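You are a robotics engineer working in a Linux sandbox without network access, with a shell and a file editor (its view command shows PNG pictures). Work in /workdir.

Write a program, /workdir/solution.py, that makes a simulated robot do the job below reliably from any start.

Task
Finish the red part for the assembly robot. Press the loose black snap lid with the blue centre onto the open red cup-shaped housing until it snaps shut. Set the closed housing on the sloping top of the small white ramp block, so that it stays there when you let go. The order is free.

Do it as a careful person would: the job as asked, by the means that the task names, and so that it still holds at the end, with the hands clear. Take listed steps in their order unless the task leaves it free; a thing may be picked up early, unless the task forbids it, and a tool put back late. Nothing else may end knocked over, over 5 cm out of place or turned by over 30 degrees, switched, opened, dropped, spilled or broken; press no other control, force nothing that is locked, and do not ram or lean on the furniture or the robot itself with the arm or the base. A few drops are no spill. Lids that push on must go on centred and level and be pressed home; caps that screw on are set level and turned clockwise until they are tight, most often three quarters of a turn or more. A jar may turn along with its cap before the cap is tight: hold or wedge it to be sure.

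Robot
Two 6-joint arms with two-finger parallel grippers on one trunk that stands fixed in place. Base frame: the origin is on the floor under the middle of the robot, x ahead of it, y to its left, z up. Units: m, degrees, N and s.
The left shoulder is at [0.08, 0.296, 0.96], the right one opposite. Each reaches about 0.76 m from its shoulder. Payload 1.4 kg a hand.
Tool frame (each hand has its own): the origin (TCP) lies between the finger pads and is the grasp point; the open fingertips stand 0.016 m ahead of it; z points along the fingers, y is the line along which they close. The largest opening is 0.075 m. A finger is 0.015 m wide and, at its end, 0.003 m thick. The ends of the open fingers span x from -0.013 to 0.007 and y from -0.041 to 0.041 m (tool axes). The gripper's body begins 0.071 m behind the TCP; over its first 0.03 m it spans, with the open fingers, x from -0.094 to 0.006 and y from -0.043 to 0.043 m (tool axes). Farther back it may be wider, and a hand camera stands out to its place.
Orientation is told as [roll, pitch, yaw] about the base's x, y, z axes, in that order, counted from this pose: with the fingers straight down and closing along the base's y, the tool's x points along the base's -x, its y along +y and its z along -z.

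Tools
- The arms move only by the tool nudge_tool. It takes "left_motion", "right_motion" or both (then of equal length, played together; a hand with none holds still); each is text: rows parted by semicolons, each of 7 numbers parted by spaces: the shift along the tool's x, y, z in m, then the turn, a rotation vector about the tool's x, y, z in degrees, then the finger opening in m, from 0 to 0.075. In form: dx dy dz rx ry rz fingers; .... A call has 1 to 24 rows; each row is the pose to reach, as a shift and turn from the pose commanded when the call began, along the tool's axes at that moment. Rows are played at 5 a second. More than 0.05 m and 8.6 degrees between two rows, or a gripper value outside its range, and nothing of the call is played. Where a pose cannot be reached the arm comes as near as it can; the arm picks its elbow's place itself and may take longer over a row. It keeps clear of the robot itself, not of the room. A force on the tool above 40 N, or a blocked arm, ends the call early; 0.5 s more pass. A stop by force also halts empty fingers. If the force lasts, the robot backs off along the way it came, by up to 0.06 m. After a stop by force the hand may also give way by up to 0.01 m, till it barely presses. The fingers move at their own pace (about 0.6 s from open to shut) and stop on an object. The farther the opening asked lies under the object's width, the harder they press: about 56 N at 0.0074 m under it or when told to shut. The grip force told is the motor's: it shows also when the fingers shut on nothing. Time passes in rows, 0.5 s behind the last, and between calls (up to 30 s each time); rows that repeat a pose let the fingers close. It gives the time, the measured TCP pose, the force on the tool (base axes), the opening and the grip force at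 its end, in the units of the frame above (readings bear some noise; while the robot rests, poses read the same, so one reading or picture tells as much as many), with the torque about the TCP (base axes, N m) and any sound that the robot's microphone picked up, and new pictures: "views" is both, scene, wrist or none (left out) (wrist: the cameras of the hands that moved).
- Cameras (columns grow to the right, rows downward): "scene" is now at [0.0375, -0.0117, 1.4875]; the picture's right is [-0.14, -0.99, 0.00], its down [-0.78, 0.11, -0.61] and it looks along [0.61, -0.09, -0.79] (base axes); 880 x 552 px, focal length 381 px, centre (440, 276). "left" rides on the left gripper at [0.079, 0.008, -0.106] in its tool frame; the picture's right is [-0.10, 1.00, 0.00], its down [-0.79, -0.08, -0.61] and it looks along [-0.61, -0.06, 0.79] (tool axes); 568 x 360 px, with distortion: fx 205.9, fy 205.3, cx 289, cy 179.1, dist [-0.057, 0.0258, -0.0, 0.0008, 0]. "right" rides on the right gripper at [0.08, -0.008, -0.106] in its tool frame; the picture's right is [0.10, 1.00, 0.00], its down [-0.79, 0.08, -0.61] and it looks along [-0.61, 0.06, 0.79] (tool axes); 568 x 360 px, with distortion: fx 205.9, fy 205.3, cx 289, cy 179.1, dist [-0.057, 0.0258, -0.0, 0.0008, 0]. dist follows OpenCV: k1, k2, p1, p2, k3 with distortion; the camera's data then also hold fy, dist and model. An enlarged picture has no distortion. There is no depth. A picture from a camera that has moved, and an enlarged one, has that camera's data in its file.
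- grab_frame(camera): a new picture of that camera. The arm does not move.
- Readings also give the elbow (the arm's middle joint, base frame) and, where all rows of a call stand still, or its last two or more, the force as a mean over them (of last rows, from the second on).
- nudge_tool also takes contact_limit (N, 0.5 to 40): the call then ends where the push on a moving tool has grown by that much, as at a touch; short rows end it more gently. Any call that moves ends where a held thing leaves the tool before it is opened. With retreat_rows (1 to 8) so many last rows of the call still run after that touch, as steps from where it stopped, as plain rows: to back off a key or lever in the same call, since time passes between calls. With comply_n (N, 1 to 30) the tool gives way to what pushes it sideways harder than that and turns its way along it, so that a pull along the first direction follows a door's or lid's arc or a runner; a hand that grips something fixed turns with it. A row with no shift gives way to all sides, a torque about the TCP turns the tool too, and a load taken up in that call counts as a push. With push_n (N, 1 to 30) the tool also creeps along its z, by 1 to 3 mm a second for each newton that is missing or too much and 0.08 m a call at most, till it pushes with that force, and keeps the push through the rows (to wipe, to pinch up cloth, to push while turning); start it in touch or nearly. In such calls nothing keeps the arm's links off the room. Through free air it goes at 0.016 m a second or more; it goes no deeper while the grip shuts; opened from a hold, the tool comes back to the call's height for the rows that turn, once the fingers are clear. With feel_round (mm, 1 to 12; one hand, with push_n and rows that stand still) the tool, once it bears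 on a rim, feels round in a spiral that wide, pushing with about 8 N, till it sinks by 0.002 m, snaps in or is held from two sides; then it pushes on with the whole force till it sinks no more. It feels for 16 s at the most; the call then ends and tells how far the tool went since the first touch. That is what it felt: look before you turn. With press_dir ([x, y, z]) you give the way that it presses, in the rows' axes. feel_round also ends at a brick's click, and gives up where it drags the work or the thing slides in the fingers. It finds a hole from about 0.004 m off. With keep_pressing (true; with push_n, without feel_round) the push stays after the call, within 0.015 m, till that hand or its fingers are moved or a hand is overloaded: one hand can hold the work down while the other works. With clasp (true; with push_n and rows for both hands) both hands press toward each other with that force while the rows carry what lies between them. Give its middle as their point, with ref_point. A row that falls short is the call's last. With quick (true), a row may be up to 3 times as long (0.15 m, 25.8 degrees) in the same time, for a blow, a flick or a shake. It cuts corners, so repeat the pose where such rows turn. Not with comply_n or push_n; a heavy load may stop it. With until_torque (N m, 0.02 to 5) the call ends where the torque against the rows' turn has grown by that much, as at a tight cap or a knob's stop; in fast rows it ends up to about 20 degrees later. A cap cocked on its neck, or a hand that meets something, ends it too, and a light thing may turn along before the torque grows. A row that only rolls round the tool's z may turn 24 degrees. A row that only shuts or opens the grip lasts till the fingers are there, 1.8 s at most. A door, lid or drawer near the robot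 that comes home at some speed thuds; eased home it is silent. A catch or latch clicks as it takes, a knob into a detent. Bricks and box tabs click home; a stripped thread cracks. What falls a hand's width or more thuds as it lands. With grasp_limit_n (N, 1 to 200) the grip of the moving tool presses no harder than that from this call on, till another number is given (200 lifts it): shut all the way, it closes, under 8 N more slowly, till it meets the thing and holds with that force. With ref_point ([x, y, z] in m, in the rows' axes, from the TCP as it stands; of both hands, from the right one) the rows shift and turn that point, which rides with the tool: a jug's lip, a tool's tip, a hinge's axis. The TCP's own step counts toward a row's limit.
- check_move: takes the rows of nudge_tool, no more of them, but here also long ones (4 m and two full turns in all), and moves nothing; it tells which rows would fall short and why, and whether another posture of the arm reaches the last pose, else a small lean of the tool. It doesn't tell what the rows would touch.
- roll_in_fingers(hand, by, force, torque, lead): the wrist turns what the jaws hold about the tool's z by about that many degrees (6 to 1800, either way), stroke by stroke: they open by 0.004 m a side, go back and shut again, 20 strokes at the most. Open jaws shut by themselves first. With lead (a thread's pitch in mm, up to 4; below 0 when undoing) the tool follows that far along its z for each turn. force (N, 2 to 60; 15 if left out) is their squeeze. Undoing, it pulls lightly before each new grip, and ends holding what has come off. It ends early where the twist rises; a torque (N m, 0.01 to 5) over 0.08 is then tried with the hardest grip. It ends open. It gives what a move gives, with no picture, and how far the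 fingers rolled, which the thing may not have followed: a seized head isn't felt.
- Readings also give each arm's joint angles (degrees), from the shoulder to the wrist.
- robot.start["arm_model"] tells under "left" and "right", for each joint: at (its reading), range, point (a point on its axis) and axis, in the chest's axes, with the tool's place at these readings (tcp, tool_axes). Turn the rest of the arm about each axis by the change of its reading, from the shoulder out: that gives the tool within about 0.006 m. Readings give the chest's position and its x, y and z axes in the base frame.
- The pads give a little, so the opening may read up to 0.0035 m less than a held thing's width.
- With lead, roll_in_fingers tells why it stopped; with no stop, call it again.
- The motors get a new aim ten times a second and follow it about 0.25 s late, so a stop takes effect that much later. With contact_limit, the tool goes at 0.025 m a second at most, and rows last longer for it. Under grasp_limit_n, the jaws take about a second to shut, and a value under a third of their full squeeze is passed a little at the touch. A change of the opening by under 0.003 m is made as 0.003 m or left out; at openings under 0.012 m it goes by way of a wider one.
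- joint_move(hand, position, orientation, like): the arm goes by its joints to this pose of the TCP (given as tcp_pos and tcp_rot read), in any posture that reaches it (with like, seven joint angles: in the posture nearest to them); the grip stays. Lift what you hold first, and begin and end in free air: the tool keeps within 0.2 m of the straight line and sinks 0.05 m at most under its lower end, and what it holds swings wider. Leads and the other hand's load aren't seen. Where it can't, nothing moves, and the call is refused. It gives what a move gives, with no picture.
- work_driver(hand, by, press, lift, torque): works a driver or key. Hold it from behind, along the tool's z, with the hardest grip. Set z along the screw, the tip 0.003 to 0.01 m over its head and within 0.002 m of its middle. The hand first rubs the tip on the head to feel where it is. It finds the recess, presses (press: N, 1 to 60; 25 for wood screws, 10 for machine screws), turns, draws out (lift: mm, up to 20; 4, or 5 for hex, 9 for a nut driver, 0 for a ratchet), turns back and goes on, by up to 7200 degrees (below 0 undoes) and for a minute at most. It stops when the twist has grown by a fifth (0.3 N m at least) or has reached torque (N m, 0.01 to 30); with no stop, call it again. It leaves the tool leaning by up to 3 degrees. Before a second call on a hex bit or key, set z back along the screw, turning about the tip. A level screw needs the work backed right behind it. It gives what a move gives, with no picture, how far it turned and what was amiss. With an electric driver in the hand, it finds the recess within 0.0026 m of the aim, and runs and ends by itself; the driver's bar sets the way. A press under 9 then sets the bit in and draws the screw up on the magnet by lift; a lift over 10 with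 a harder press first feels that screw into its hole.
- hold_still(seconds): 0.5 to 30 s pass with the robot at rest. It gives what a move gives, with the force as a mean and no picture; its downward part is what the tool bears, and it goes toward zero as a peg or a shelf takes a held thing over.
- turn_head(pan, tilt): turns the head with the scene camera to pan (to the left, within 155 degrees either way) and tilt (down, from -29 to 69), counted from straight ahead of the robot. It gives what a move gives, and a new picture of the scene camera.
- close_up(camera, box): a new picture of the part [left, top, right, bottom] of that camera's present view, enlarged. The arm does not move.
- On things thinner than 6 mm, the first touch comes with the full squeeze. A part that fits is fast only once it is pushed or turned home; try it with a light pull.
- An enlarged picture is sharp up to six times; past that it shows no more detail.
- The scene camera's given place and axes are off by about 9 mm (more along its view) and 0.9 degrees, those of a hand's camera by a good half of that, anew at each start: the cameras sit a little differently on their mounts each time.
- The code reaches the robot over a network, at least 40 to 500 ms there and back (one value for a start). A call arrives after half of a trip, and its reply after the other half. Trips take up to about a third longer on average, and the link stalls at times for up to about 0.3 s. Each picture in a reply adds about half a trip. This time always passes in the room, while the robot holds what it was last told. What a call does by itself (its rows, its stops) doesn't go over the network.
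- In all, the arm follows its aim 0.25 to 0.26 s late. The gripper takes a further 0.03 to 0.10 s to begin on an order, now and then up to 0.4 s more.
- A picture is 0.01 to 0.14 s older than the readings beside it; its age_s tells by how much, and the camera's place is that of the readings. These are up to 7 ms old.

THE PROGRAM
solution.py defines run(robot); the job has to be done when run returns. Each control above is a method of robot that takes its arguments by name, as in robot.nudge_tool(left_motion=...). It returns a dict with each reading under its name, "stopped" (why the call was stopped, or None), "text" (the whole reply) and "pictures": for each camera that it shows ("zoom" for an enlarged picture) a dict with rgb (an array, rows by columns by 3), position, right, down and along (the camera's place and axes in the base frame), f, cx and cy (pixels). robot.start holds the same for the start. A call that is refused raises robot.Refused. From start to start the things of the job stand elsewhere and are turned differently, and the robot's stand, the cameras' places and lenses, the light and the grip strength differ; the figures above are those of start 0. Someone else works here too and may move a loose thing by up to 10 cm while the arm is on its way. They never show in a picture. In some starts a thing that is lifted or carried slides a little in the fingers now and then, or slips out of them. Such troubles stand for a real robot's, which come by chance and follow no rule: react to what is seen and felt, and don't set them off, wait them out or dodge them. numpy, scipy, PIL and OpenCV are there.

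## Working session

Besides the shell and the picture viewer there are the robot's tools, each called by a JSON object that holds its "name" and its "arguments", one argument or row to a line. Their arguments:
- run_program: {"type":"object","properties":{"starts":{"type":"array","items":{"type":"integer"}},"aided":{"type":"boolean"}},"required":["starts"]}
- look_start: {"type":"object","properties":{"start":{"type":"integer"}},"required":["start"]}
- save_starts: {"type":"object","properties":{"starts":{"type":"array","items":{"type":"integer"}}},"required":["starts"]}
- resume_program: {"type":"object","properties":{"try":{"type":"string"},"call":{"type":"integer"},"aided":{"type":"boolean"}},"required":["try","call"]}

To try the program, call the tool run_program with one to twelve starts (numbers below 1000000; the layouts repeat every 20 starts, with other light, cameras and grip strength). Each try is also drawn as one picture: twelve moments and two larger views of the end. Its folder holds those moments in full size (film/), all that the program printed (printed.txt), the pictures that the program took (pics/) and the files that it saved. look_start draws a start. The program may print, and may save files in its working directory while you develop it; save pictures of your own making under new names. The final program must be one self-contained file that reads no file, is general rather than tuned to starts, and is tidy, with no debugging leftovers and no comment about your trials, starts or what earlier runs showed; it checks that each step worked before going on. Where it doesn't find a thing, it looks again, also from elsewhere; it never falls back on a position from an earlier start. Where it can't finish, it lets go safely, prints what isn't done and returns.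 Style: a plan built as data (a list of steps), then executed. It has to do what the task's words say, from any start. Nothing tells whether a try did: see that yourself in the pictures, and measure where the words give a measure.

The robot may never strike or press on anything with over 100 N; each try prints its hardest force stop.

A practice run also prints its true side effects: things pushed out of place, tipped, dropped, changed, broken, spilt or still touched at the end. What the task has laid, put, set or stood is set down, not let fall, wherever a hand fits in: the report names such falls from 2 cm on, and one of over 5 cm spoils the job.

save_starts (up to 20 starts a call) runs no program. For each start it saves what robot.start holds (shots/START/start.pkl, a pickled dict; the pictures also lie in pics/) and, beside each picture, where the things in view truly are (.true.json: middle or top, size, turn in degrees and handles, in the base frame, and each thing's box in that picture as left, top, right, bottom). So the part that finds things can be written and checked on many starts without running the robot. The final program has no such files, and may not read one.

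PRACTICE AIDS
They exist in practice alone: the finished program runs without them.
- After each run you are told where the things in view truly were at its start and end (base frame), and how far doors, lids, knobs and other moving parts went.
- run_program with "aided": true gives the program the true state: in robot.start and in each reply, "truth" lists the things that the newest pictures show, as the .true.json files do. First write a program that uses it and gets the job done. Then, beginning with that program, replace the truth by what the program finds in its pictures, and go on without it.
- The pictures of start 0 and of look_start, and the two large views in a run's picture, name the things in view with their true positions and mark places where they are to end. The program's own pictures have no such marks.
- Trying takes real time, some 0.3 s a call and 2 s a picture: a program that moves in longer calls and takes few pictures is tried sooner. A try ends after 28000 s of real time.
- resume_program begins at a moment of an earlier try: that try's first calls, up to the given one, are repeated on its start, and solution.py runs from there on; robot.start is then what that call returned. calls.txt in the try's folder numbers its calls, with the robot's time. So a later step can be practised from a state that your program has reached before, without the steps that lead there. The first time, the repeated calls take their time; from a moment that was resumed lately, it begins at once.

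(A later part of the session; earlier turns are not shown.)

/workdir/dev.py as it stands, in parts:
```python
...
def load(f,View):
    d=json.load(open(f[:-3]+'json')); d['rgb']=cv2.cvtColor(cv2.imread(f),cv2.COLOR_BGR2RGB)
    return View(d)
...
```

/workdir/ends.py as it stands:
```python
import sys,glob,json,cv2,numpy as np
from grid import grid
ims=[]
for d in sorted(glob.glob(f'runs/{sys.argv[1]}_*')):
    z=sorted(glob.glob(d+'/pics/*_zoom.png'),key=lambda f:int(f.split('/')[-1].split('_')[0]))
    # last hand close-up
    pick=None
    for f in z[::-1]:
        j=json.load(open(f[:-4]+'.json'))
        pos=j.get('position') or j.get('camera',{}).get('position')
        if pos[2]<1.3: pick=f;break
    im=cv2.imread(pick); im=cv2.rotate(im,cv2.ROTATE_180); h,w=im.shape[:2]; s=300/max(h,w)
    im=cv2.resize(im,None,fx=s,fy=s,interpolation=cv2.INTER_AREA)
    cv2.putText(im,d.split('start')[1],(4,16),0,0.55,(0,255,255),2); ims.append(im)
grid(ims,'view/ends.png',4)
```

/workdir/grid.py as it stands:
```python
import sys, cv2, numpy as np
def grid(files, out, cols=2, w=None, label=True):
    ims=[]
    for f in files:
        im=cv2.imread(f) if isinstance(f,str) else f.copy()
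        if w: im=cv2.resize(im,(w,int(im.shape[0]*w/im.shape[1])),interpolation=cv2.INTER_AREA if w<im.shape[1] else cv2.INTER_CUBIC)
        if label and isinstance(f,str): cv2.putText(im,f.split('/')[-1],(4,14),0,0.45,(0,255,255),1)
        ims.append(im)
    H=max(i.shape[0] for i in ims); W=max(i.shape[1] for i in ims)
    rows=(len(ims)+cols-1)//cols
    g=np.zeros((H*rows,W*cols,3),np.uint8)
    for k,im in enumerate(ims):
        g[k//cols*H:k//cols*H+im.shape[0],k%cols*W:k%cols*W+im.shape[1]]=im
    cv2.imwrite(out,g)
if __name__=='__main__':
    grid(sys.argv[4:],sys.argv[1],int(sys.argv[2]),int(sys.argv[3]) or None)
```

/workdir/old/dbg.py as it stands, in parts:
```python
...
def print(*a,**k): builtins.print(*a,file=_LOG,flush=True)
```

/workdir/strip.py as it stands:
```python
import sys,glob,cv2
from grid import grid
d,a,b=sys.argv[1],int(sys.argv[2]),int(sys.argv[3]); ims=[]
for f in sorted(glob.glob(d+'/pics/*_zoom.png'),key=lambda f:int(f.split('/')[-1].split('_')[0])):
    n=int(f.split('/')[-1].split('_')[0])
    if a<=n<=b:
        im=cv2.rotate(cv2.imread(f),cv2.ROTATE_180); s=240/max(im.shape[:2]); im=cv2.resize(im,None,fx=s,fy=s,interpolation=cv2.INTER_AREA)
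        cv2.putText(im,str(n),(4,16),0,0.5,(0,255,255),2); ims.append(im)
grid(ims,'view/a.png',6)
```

View /workdir/view/ends.png

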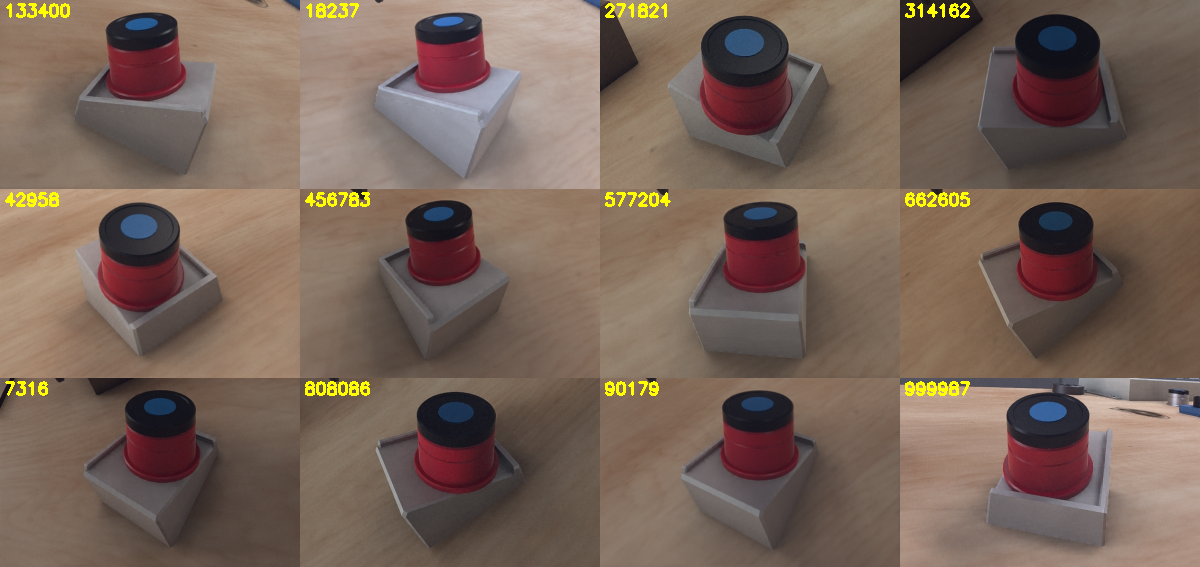

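```bash
cd /workdir && python3 strip.py runs/060_start271821 19 52; python3 - <<'E'
import json,glob,numpy as np
for s in (271821,662605):
    print(s)
    for f in sorted(glob.glob(f'/workdir/runs/060_start{s}/pics/*_zoom.json'))[:40]:
        j=json.load(open(f)); 
        if j['position'][2]<1.3: print(f.split('/')[-1][:3],np.round(np.array(j['position'])*1000,1),np.round(j['along'],2))
E
```

```text
271821
010 [ 291.6  328.1 1131.1] [ 0.71  0.   -0.71]
013 [ 304.1  264.2 1130.8] [ 0.69 -0.18 -0.7 ]
015 [ 300.7  210.5 1121.3] [ 0.68 -0.34 -0.65]
018 [ 396.5    9.8 1017.6] [ 0.69 -0.7  -0.18]
019 [ 396.5    9.8 1017.6] [ 0.69 -0.7  -0.18]
021 [ 401.7   -1.4 1001.4] [ 0.67 -0.71 -0.21]
029 [408.2  -1.8 995.3] [ 0.66 -0.7  -0.28]
031 [413.9  -6.4 989.1] [ 0.66 -0.7  -0.26]
034 [411.   -4.4 991.4] [ 0.66 -0.7  -0.27]
036 [412.6  -5.4 993.1] [ 0.66 -0.71 -0.26]
038 [411.8  -5.9 990.9] [ 0.66 -0.71 -0.26]
040 [411.6  -6.2 989.3] [ 0.66 -0.7  -0.26]
043 [412.9  -6.9 989.6] [ 0.66 -0.7  -0.26]
045 [411.2  -4.7 991.7] [ 0.66 -0.7  -0.27]
048 [412.5  -5.8 992.4] [ 0.66 -0.7  -0.25]
050 [411.6  -5.  990.5] [ 0.66 -0.7  -0.27]
052 [411.   -4.3 990.7] [ 0.66 -0.7  -0.27]
055 [411.9  -4.8 997.4] [ 0.67 -0.7  -0.26]
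057 [412.1  -6.8 989.6] [ 0.66 -0.7  -0.26]
060 [407.8  -4.7 993.1] [ 0.66 -0.7  -0.28]
062 [412.1  -7.2 990.7] [ 0.67 -0.7  -0.26]
086 [ 399.5   10.  1019.2] [ 0.69 -0.7  -0.17]
087 [ 399.5   10.  1019.2] [ 0.69 -0.7  -0.17]
089 [ 386.4  -15.1 1001.6] [ 0.78 -0.58 -0.22]
097 [393.8 -20.  992.3] [ 0.77 -0.57 -0.29]
100 [396.5 -21.5 991.3] [ 0.77 -0.58 -0.28]
102 [ 398.3  -22.3 1004.4] [ 0.78 -0.58 -0.23]
104 [395.7 -20.7 990.8] [ 0.77 -0.58 -0.28]
106 [396.9 -20.8 987.2] [ 0.77 -0.58 -0.28]
109 [395.6 -19.3 993.5] [ 0.77 -0.58 -0.28]
111 [398.2 -21.8 994.7] [ 0.77 -0.59 -0.25]
113 [395.6 -20.7 990.2] [ 0.76 -0.58 -0.28]
662605
010 [ 296.9  328.2 1126.5] [ 0.72  0.   -0.7 ]
012 [ 302.4  266.  1130.2] [ 0.69 -0.19 -0.7 ]
015 [ 299.6  210.3 1123.6] [ 0.68 -0.34 -0.65]
017 [ 418.3   26.9 1018.3] [ 0.73 -0.66 -0.18]
018 [ 418.3   26.9 1018.2] [ 0.73 -0.66 -0.18]
021 [405.7  25.9 988.9] [ 0.7  -0.66 -0.28]
024 [410.4  22.5 984.5] [ 0.68 -0.64 -0.34]
026 [412.7  20.6 981.3] [ 0.68 -0.64 -0.34]
028 [410.3  21.6 984.5] [ 0.68 -0.64 -0.35]
030 [411.7  20.3 986.1] [ 0.68 -0.65 -0.34]
033 [413.   21.3 981.5] [ 0.68 -0.64 -0.34]
035 [411.6  23.5 984.8] [ 0.68 -0.64 -0.35]
037 [412.7  21.8 982.8] [ 0.68 -0.64 -0.34]
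039 [412.8  21.9 987.3] [ 0.69 -0.64 -0.34]
042 [413.1  20.6 982.3] [ 0.68 -0.64 -0.34]
044 [411.7  21.6 982.4] [ 0.68 -0.64 -0.34]
046 [410.4  22.3 987.5] [ 0.68 -0.64 -0.35]
048 [413.3  20.4 981.6] [ 0.68 -0.64 -0.34]
051 [410.8  22.8 983.7] [ 0.68 -0.64 -0.35]
053 [413.2  20.9 985.3] [ 0.69 -0.65 -0.33]
070 [ 295.4 -327.2 1125.9] [ 0.71  0.   -0.7 ]
072 [ 303.  -263.9 1131.4] [ 0.69  0.19 -0.7 ]
075 [ 300.2 -210.4 1125.2] [ 0.69  0.34 -0.64]
079 [ 418.6 -125.  1048. ] [ 0.79  0.47 -0.4 ]
080 [ 418.3 -124.6 1047.9] [ 0.79  0.47 -0.4 ]
084 [ 402.8 -133.7 1016.1] [ 0.77  0.46 -0.44]
086 [ 400.7 -132.2  998.4] [ 0.77  0.46 -0.45]
088 [ 403.6 -131.4  996.3] [ 0.77  0.46 -0.44]
090 [ 402.8 -132.2  994.3] [ 0.77  0.46 -0.45]
093 [ 401.1 -132.7  994.7] [ 0.77  0.46 -0.44]
095 [ 401.2 -132.3  994.6] [ 0.77  0.46 -0.44]
097 [ 402.6 -131.6  994.9] [ 0.78  0.46 -0.43]
```

View /workdir/view/a.png

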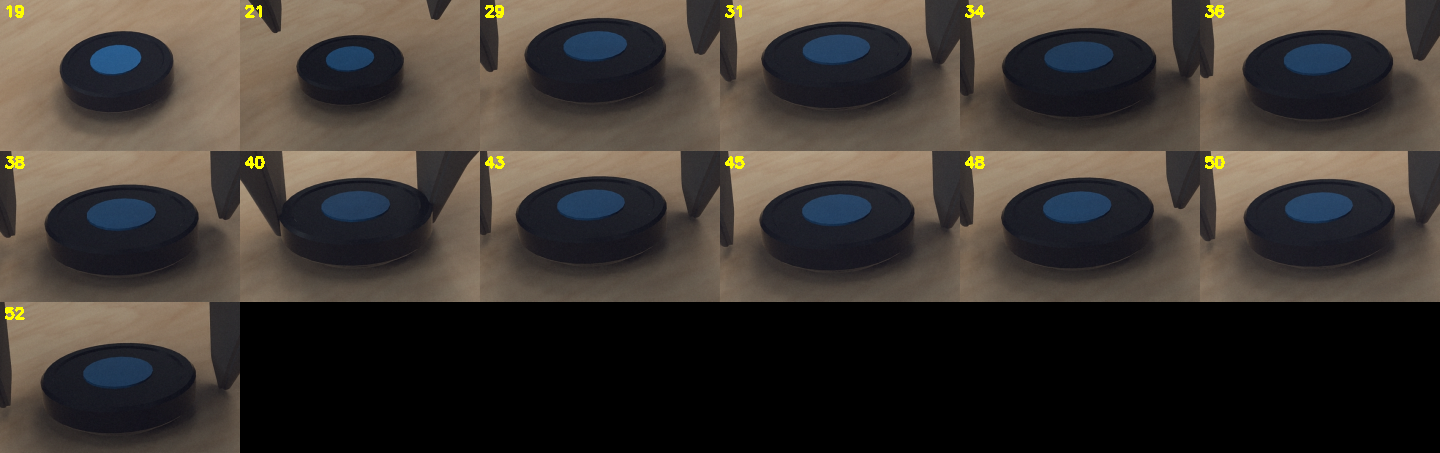

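{"name": "run_program", "arguments": {
  "starts": [1508,2609,3710,4811,5912,6013,7114,8215,9300,10404,11502,12606]
}}

```text
start 1508: the program ran to its end; ended at 255 s after 170 calls; force stops 0; side effects: none; picture: runs/061_start1508/film.png
truly, at the start (base frame, m): flanged housing middle [0.531, -0.01, 0.932], turned -26.0 degrees; steep ramp block middle [0.452, 0.053, 0.938], turned -6.0 degrees; card box middle [0.645, 0.338, 0.95], turned 21.0 degrees; snap lid middle [0.5, -0.183, 0.925], turned 0.0 degrees; bench scale tare button middle [0.594, -0.633, 0.939], slid to -0.0 (shut 0.0, open 0.002); blue kit tray middle [0.665, -0.378, 0.926], turned 0.0 degrees
truly, at the end (base frame, m): flanged housing middle [0.461, 0.046, 0.951], turned -35.0 degrees; steep ramp block middle [0.452, 0.053, 0.938], turned -6.0 degrees; bench scale tare button middle [0.594, -0.633, 0.939], slid to -0.0 (shut 0.0, open 0.002); card box middle [0.645, 0.338, 0.95], turned 21.0 degrees; blue kit tray middle [0.665, -0.378, 0.926], turned 0.0 degrees; workpiece middle [0.665, -0.353, 0.936], turned 120.0 degrees; workpiece middle [0.499, 0.81, 0.933], turned 50.0 degrees; fixture board middle [0.669, 0.574, 0.923], turned 0.0 degrees
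truly, parts that move: bench scale tare button slides from 0 (shut) to 2 (open) mm: -0 at the start, -0 to -0 on the way, -0 at the end; feed belt key slides from 0 (shut) to 3 (open) mm: -0 at the start, -0 to -0 on the way, -0 at the end; place key slides from 0 (shut) to 3 (open) mm: -0 at the start, -0 to -0 on the way, -0 at the end
Done: the lid is snapped shut and the closed housing stands on the ramp.

start 2609: the program ran to its end; ended at 296 s after 223 calls; force stops 0; side effects: none; picture: runs/061_start2609/film.png
truly, at the start (base frame, m): flanged housing middle [0.497, -0.052, 0.932], turned 106.0 degrees; steep ramp block middle [0.485, 0.156, 0.938], turned 56.0 degrees; card box middle [0.645, 0.338, 0.95], turned 21.0 degrees; snap lid middle [0.5, -0.125, 0.925], turned 0.0 degrees
truly, at the end (base frame, m): flanged housing middle [0.494, 0.162, 0.951], turned 142.0 degrees; steep ramp block middle [0.485, 0.156, 0.938], turned 56.0 degrees; bench scale tare button middle [0.594, -0.575, 0.939], slid to -0.0 (shut 0.0, open 0.002); snap lid middle [0.497, 0.167, 0.964], turned 38.0 degrees; card box middle [0.645, 0.338, 0.95], turned 21.0 degrees; workpiece middle [0.499, 0.81, 0.933], turned 50.0 degrees
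truly, parts that move: bench scale tare button slides from 0 (shut) to 2 (open) mm: -0 at the start, -0 to -0 on the way, -0 at the end; feed belt key slides from 0 (shut) to 3 (open) mm: -0 at the start, -0 to -0 on the way, -0 at the end; place key slides from 0 (shut) to 3 (open) mm: -0 at the start, -0 to -0 on the way, -0 at the end
A step failed: the housing seems to have been moved.
Done: the lid is snapped shut and the closed housing stands on the ramp.

start 3710: the program ran to its end; ended at 212 s after 189 calls; force stops 0; side effects: none; picture: runs/061_start3710/film.png
truly, at the start (base frame, m): flanged housing middle [0.49, -0.06, 0.932], turned -90.0 degrees; steep ramp block middle [0.497, 0.088, 0.938], turned -134.0 degrees; card box middle [0.645, 0.338, 0.95], turned 21.0 degrees; snap lid middle [0.5, -0.171, 0.925], turned 0.0 degrees; bench scale tare button middle [0.594, -0.621, 0.939], slid to -0.0 (shut 0.0, open 0.002)
truly, at the end (base frame, m): flanged housing middle [0.486, 0.084, 0.951], turned -73.0 degrees; steep ramp block middle [0.497, 0.088, 0.938], turned -134.0 degrees; bench scale tare button middle [0.594, -0.621, 0.939], slid to -0.0 (shut 0.0, open 0.002); card box middle [0.645, 0.338, 0.95], turned 21.0 degrees; blue kit tray middle [0.665, -0.366, 0.926], turned 0.0 degrees; workpiece middle [0.499, 0.81, 0.933], turned 50.0 degrees; workpiece middle [0.665, -0.341, 0.936], turned 120.0 degrees; fixture board middle [0.669, 0.574, 0.923], turned 0.0 degrees; snap lid middle [0.482, 0.08, 0.964], turned 27.0 degrees; bench scale middle [0.68, -0.566, 0.929], turned -90.0 degrees; small plastic case middle [0.407, 0.668, 0.662], turned 0.0 degrees
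truly, parts that move: bench scale tare button slides from 0 (shut) to 2 (open) mm: -0 at the start, -0 to -0 on the way, -0 at the end; feed belt key slides from 0 (shut) to 3 (open) mm: -0 at the start, -0 to -0 on the way, -0 at the end; place key slides from 0 (shut) to 3 (open) mm: -0 at the start, -0 to -0 on the way, -0 at the end
Done: the lid is snapped shut and the closed housing stands on the ramp.

start 4811: the program ran to its end; ended at 135 s after 144 calls; force stops 0; side effects: none; picture: runs/061_start4811/film.png
truly, at the start (base frame, m): flanged housing middle [0.476, 0.08, 0.932], turned 39.0 degrees; steep ramp block middle [0.515, 0.195, 0.938], turned 92.0 degrees; card box middle [0.645, 0.238, 0.95], turned 21.0 degrees; fixture board middle [0.669, 0.474, 0.923], turned 0.0 degrees; snap lid middle [0.5, -0.129, 0.925], turned 0.0 degrees
truly, at the end (base frame, m): flanged housing middle [0.517, 0.206, 0.951], turned 57.0 degrees; steep ramp block middle [0.515, 0.196, 0.938], turned 92.0 degrees; workpiece middle [0.499, 0.71, 0.933], turned 50.0 degrees; workpiece middle [0.473, 0.746, 0.933], turned 0.0 degrees; bench scale tare button middle [0.594, -0.579, 0.939], slid to -0.0 (shut 0.0, open 0.002); snap lid middle [0.517, 0.211, 0.964], turned 52.0 degrees; small plastic case middle [0.407, 0.568, 0.662], turned 0.0 degrees; fixture board middle [0.669, 0.474, 0.923], turned 0.0 degrees; blue kit tray middle [0.665, -0.324, 0.926], turned 0.0 degrees; bench scale middle [0.68, -0.524, 0.929], turned -90.0 degrees
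truly, parts that move: bench scale tare button slides from 0 (shut) to 2 (open) mm: -0 at the start, -0 to -0 on the way, -0 at the end
Done: the lid is snapped shut and the closed housing stands on the ramp.

start 5912: the program ran to its end; ended at 469 s after 325 calls; force stops 0; side effects: none; picture: runs/061_start5912/film.png
truly, at the start (base frame, m): flanged housing middle [0.539, 0.066, 0.932], turned -66.0 degrees; steep ramp block middle [0.429, 0.203, 0.938], turned -93.0 degrees; card box middle [0.645, 0.288, 0.95], turned 21.0 degrees; bench scale tare button middle [0.594, -0.553, 0.939], slid to -0.0 (shut 0.0, open 0.002); fixture board middle [0.669, 0.524, 0.923], turned 0.0 degrees
truly, at the end (base frame, m): flanged housing middle [0.426, 0.194, 0.951], turned -53.0 degrees; steep ramp block middle [0.429, 0.203, 0.938], turned -93.0 degrees; snap lid middle [0.426, 0.188, 0.964], turned 50.0 degrees; bench scale tare button middle [0.594, -0.553, 0.939], slid to -0.0 (shut 0.0, open 0.002); workpiece middle [0.499, 0.76, 0.933], turned 50.0 degrees; small plastic case middle [0.407, 0.618, 0.662], turned 0.0 degrees; fixture board middle [0.669, 0.524, 0.923], turned 0.0 degrees; card box middle [0.645, 0.288, 0.95], turned 21.0 degrees; bench scale middle [0.68, -0.498, 0.929], turned -90.0 degrees
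truly, parts that move: bench scale tare button slides from 0 (shut) to 2 (open) mm: -0 at the start, -0 to -0 on the way, -0 at the end; feed belt key slides from 0 (shut) to 3 (open) mm: -0 at the start, -0 to -0 on the way, -0 at the end
Done: the lid is snapped shut and the closed housing stands on the ramp.

start 6013: the program ran to its end; ended at 270 s after 135 calls; force stops 0; side effects: none; picture: runs/061_start6013/film.png
truly, at the start (base frame, m): flanged housing middle [0.48, 0.004, 0.932], turned -56.0 degrees; steep ramp block middle [0.513, 0.176, 0.938], turned 158.0 degrees; card box middle [0.645, 0.338, 0.95], turned 21.0 degrees; snap lid middle [0.5, -0.173, 0.925], turned 0.0 degrees; bench scale tare button middle [0.594, -0.623, 0.939], slid to -0.0 (shut 0.0, open 0.002)
truly, at the end (base frame, m): flanged housing middle [0.506, 0.186, 0.951], turned -36.0 degrees; steep ramp block middle [0.512, 0.176, 0.938], turned 158.0 degrees; snap lid middle [0.501, 0.188, 0.964], turned 41.0 degrees; bench scale tare button middle [0.594, -0.623, 0.939], slid to -0.0 (shut 0.0, open 0.002); card box middle [0.645, 0.338, 0.95], turned 21.0 degrees; blue kit tray middle [0.665, -0.368, 0.926], turned 0.0 degrees; workpiece middle [0.665, -0.343, 0.936], turned 120.0 degrees; workpiece middle [0.499, 0.81, 0.933], turned 50.0 degrees
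truly, parts that move: bench scale tare button slides from 0 (shut) to 2 (open) mm: -0 at the start, -0 to -0 on the way, -0 at the end; feed belt key slides from 0 (shut) to 3 (open) mm: -0 at the start, -0 to -0 on the way, -0 at the end; place key slides from 0 (shut) to 3 (open) mm: -0 at the start, -0 to -0 on the way, -0 at the end
Done: the lid is snapped shut and the closed housing stands on the ramp.

start 7114: the program ran to its end; ended at 119 s after 111 calls; force stops 0; side effects: none; picture: runs/061_start7114/film.png
truly, at the start (base frame, m): flanged housing middle [0.534, 0.161, 0.932], turned -86.0 degrees; steep ramp block middle [0.438, 0.165, 0.938], turned 2.0 degrees; card box middle [0.645, 0.388, 0.95], turned 21.0 degrees; snap lid middle [0.5, 0.013, 0.925], turned 0.0 degrees; bench scale tare button middle [0.594, -0.437, 0.939], slid to -0.0 (shut 0.0, open 0.002)
truly, at the end (base frame, m): flanged housing middle [0.448, 0.159, 0.951], turned -96.0 degrees; steep ramp block middle [0.438, 0.165, 0.938], turned 2.0 degrees; snap lid middle [0.454, 0.16, 0.964], turned 7.0 degrees; bench scale tare button middle [0.594, -0.437, 0.939], slid to -0.0 (shut 0.0, open 0.002); card box middle [0.645, 0.388, 0.95], turned 21.0 degrees
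truly, parts that move: bench scale tare button slides from 0 (shut) to 2 (open) mm: -0 at the start, -0 to -0 on the way, -0 at the end
Done: the lid is snapped shut and the closed housing stands on the ramp.

start 8215: the program ran to its end; ended at 148 s after 135 calls; force stops 0; side effects: none; picture: runs/061_start8215/film.png
truly, at the start (base frame, m): flanged housing middle [0.508, 0.031, 0.932], turned -104.0 degrees; steep ramp block middle [0.559, 0.201, 0.938], turned -14.0 degrees; bench scale tare button middle [0.594, -0.531, 0.939], slid to -0.0 (shut 0.0, open 0.002); card box middle [0.645, 0.438, 0.95], turned 21.0 degrees; snap lid middle [0.5, -0.081, 0.925], turned 0.0 degrees
truly, at the end (base frame, m): flanged housing middle [0.567, 0.193, 0.951], turned -85.0 degrees; steep ramp block middle [0.559, 0.201, 0.938], turned -14.0 degrees; bench scale tare button middle [0.594, -0.531, 0.939], slid to -0.0 (shut 0.0, open 0.002); card box middle [0.645, 0.438, 0.95], turned 21.0 degrees; snap lid middle [0.573, 0.192, 0.964], turned 48.0 degrees; gauge probe middle [0.655, -0.625, 1.092], slid to -0.0 (shut 0.0, open 0.05); bench scale middle [0.68, -0.476, 0.929], turned -90.0 degrees
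truly, parts that move: bench scale tare button slides from 0 (shut) to 2 (open) mm: -0 at the start, -0 to -0 on the way, -0 at the end; feed belt key slides from 0 (shut) to 3 (open) mm: -0 at the start, -0 to -0 on the way, -0 at the end; gauge probe slides from 0 (shut) to 50 (open) mm: -0 at the start, -0 to -0 on the way, -0 at the end; place key slides from 0 (shut) to 3 (open) mm: -0 at the start, -0 to -0 on the way, -0 at the end
Done: the lid is snapped shut and the closed housing stands on the ramp.

start 9300: the program ran to its end; ended at 169 s after 143 calls; force stops 0; side effects: none; picture: runs/061_start9300/film.png
truly, at the start (base frame, m): flanged housing middle [0.514, -0.045, 0.932], turned 53.0 degrees; steep ramp block middle [0.576, 0.085, 0.938], turned 52.0 degrees; snap lid middle [0.55, -0.111, 0.925], turned 0.0 degrees; card box middle [0.695, 0.288, 0.95], turned 21.0 degrees; workpiece middle [0.715, -0.281, 0.936], turned 120.0 degrees; blue kit tray middle [0.715, -0.306, 0.926], turned 0.0 degrees
truly, at the end (base frame, m): flanged housing middle [0.586, 0.091, 0.951], turned 80.0 degrees; steep ramp block middle [0.577, 0.086, 0.938], turned 52.0 degrees; bench scale tare button middle [0.644, -0.561, 0.939], slid to -0.0 (shut 0.0, open 0.002); workpiece middle [0.549, 0.76, 0.933], turned 50.0 degrees; workpiece middle [0.523, 0.796, 0.933], turned 0.0 degrees; small plastic case middle [0.457, 0.618, 0.662], turned 0.0 degrees
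truly, parts that move: bench scale tare button slides from 0 (shut) to 2 (open) mm: -0 at the start, -0 to -0 on the way, -0 at the end; feed belt key slides from 0 (shut) to 3 (open) mm: -0 at the start, -0 to -0 on the way, -0 at the end
Done: the lid is snapped shut and the closed housing stands on the ramp.

start 10404: the program ran to its end; ended at 186 s after 142 calls; force stops 0; side effects: none; picture: runs/061_start10404/film.png
truly, at the start (base frame, m): flanged housing middle [0.476, -0.007, 0.932], turned -179.0 degrees; steep ramp block middle [0.489, 0.139, 0.938], turned -36.0 degrees; card box middle [0.645, 0.338, 0.95], turned 21.0 degrees; bench scale tare button middle [0.594, -0.624, 0.939], slid to -0.0 (shut 0.0, open 0.002); snap lid middle [0.5, -0.174, 0.925], turned 0.0 degrees
truly, at the end (base frame, m): flanged housing middle [0.495, 0.13, 0.951], turned -158.0 degrees; steep ramp block middle [0.49, 0.139, 0.938], turned -36.0 degrees; bench scale tare button middle [0.594, -0.624, 0.939], slid to -0.0 (shut 0.0, open 0.002); snap lid middle [0.5, 0.127, 0.964], turned 37.0 degrees; card box middle [0.645, 0.338, 0.95], turned 21.0 degrees; blue kit tray middle [0.665, -0.369, 0.926], turned 0.0 degrees; workpiece middle [0.665, -0.344, 0.936], turned 120.0 degrees; workpiece middle [0.499, 0.81, 0.933], turned 50.0 degrees
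truly, parts that move: bench scale tare button slides from 0 (shut) to 2 (open) mm: -0 at the start, -0 to -0 on the way, -0 at the end; feed belt key slides from 0 (shut) to 3 (open) mm: -0 at the start, -0 to -0 on the way, -0 at the end; place key slides from 0 (shut) to 3 (open) mm: -0 at the start, -0 to -0 on the way, -0 at the end
Done: the lid is snapped shut and the closed housing stands on the ramp.

start 11502: the program ran to its end; ended at 208 s after 163 calls; force stops 0; side effects: none; picture: runs/061_start11502/film.png
truly, at the start (base frame, m): flanged housing middle [0.555, 0.004, 0.932], turned -167.0 degrees; steep ramp block middle [0.478, 0.235, 0.938], turned -104.0 degrees; card box middle [0.645, 0.338, 0.95], turned 21.0 degrees; bench scale tare button middle [0.594, -0.514, 0.939], slid to -0.0 (shut 0.0, open 0.002); snap lid middle [0.5, -0.064, 0.925], turned 0.0 degrees
truly, at the end (base frame, m): flanged housing middle [0.474, 0.226, 0.951], turned -122.0 degrees; steep ramp block middle [0.478, 0.235, 0.938], turned -104.0 degrees; snap lid middle [0.472, 0.221, 0.964], turned 48.0 degrees; bench scale tare button middle [0.594, -0.514, 0.939], slid to -0.0 (shut 0.0, open 0.002); card box middle [0.645, 0.338, 0.95], turned 21.0 degrees; bench scale middle [0.68, -0.459, 0.929], turned -90.0 degrees; workpiece middle [0.499, 0.81, 0.933], turned 50.0 degrees
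truly, parts that move: bench scale tare button slides from 0 (shut) to 2 (open) mm: -0 at the start, -0 to -0 on the way, -0 at the end; feed belt key slides from 0 (shut) to 3 (open) mm: -0 at the start, -0 to -0 on the way, -0 at the end
Done: the lid is snapped shut and the closed housing stands on the ramp.

start 12606: the program ran to its end; ended at 385 s after 318 calls; force stops 0; side effects: none; picture: runs/061_start12606/film.png
truly, at the start (base frame, m): flanged housing middle [0.487, 0.049, 0.932], turned 87.0 degrees; steep ramp block middle [0.47, 0.128, 0.938], turned -97.0 degrees; snap lid middle [0.55, -0.082, 0.925], turned 0.0 degrees; card box middle [0.695, 0.288, 0.95], turned 21.0 degrees; workpiece middle [0.715, -0.252, 0.936], turned 120.0 degrees; blue kit tray middle [0.715, -0.277, 0.926], turned 0.0 degrees
truly, at the end (base frame, m): flanged housing middle [0.466, 0.118, 0.951], turned 93.0 degrees; steep ramp block middle [0.47, 0.128, 0.938], turned -97.0 degrees; bench scale tare button middle [0.644, -0.532, 0.939], slid to -0.0 (shut 0.0, open 0.002); snap lid middle [0.465, 0.113, 0.964], turned 32.0 degrees; workpiece middle [0.549, 0.76, 0.933], turned 50.0 degrees; workpiece middle [0.523, 0.796, 0.933], turned 0.0 degrees
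truly, parts that move: bench scale tare button slides from 0 (shut) to 2 (open) mm: -0 at the start, -0 to -0 on the way, -0 at the end
Done: the lid is snapped shut and the closed housing stands on the ramp.
```

```bash
cd /workdir && python3 ends.py 061 && cmp solution.py keep/final_ctx10_a.py && cmp solution.py runs/061_start12606/solution.py && echo same; grep -n -i -E "open\(|DBG|truth|pickle|imwrite|import " solution.py; for d in runs/058_* runs/059_* runs/060_* runs/061_*; do grep -H "failed" $d/printed.txt; done | sed 's/runs.//; s/.printed.txt//'; grep -l "Done:" runs/05[89]_*/printed.txt runs/06[01]_*/printed.txt | wc -l
```

```text
same
6:import re
7:from collections import namedtuple
8:from contextlib import suppress
10:import cv2
11:import numpy as np
12:from scipy.optimize import least_squares
13:from scipy.spatial import ConvexHull
14:from scipy.spatial.transform import Rotation
058_start413:A step failed: the housing is hard to reach.
059_start426:A step failed: the housing seems to have been moved.
059_start430:A step failed: the ramp is not where it was.
059_start432:A step failed: the housing is not where it was.
060_start133400:A step failed: the housing is not where it was.
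060_start271821:A step failed: the fingers do not settle round the lid.
060_start271821:A step failed: the fingers do not settle round the lid.
060_start314162:A step failed: the housing is not where it was.
060_start662605:A step failed: the fingers do not settle round the lid.
060_start90179:A step failed: the housing is hard to reach.
061_start2609:A step failed: the housing seems to have been moved.
48
```

View /workdir/view/ends.png

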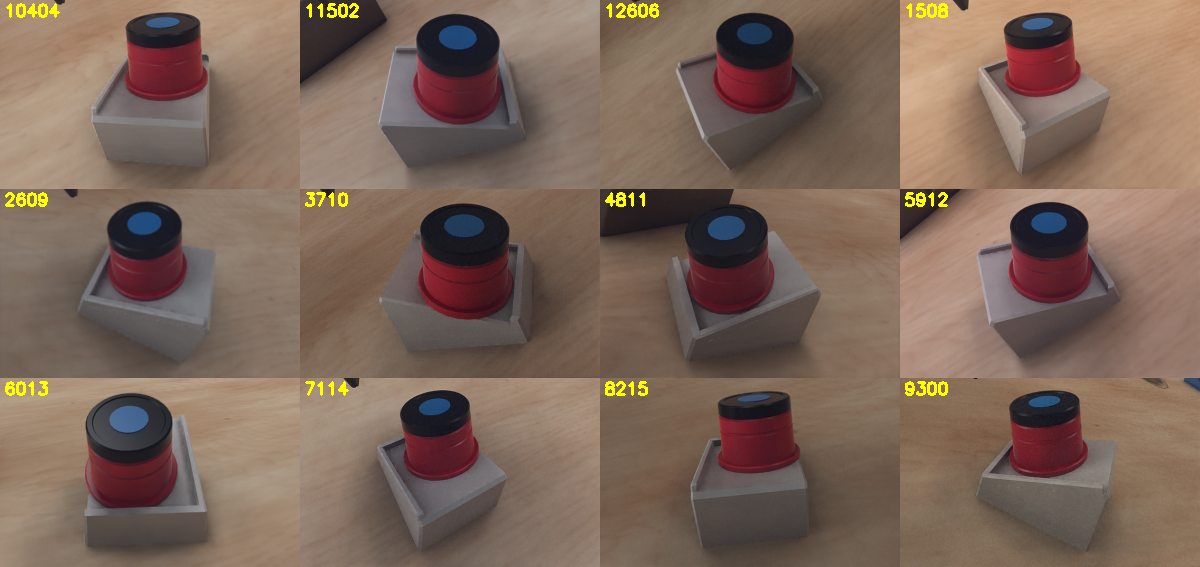

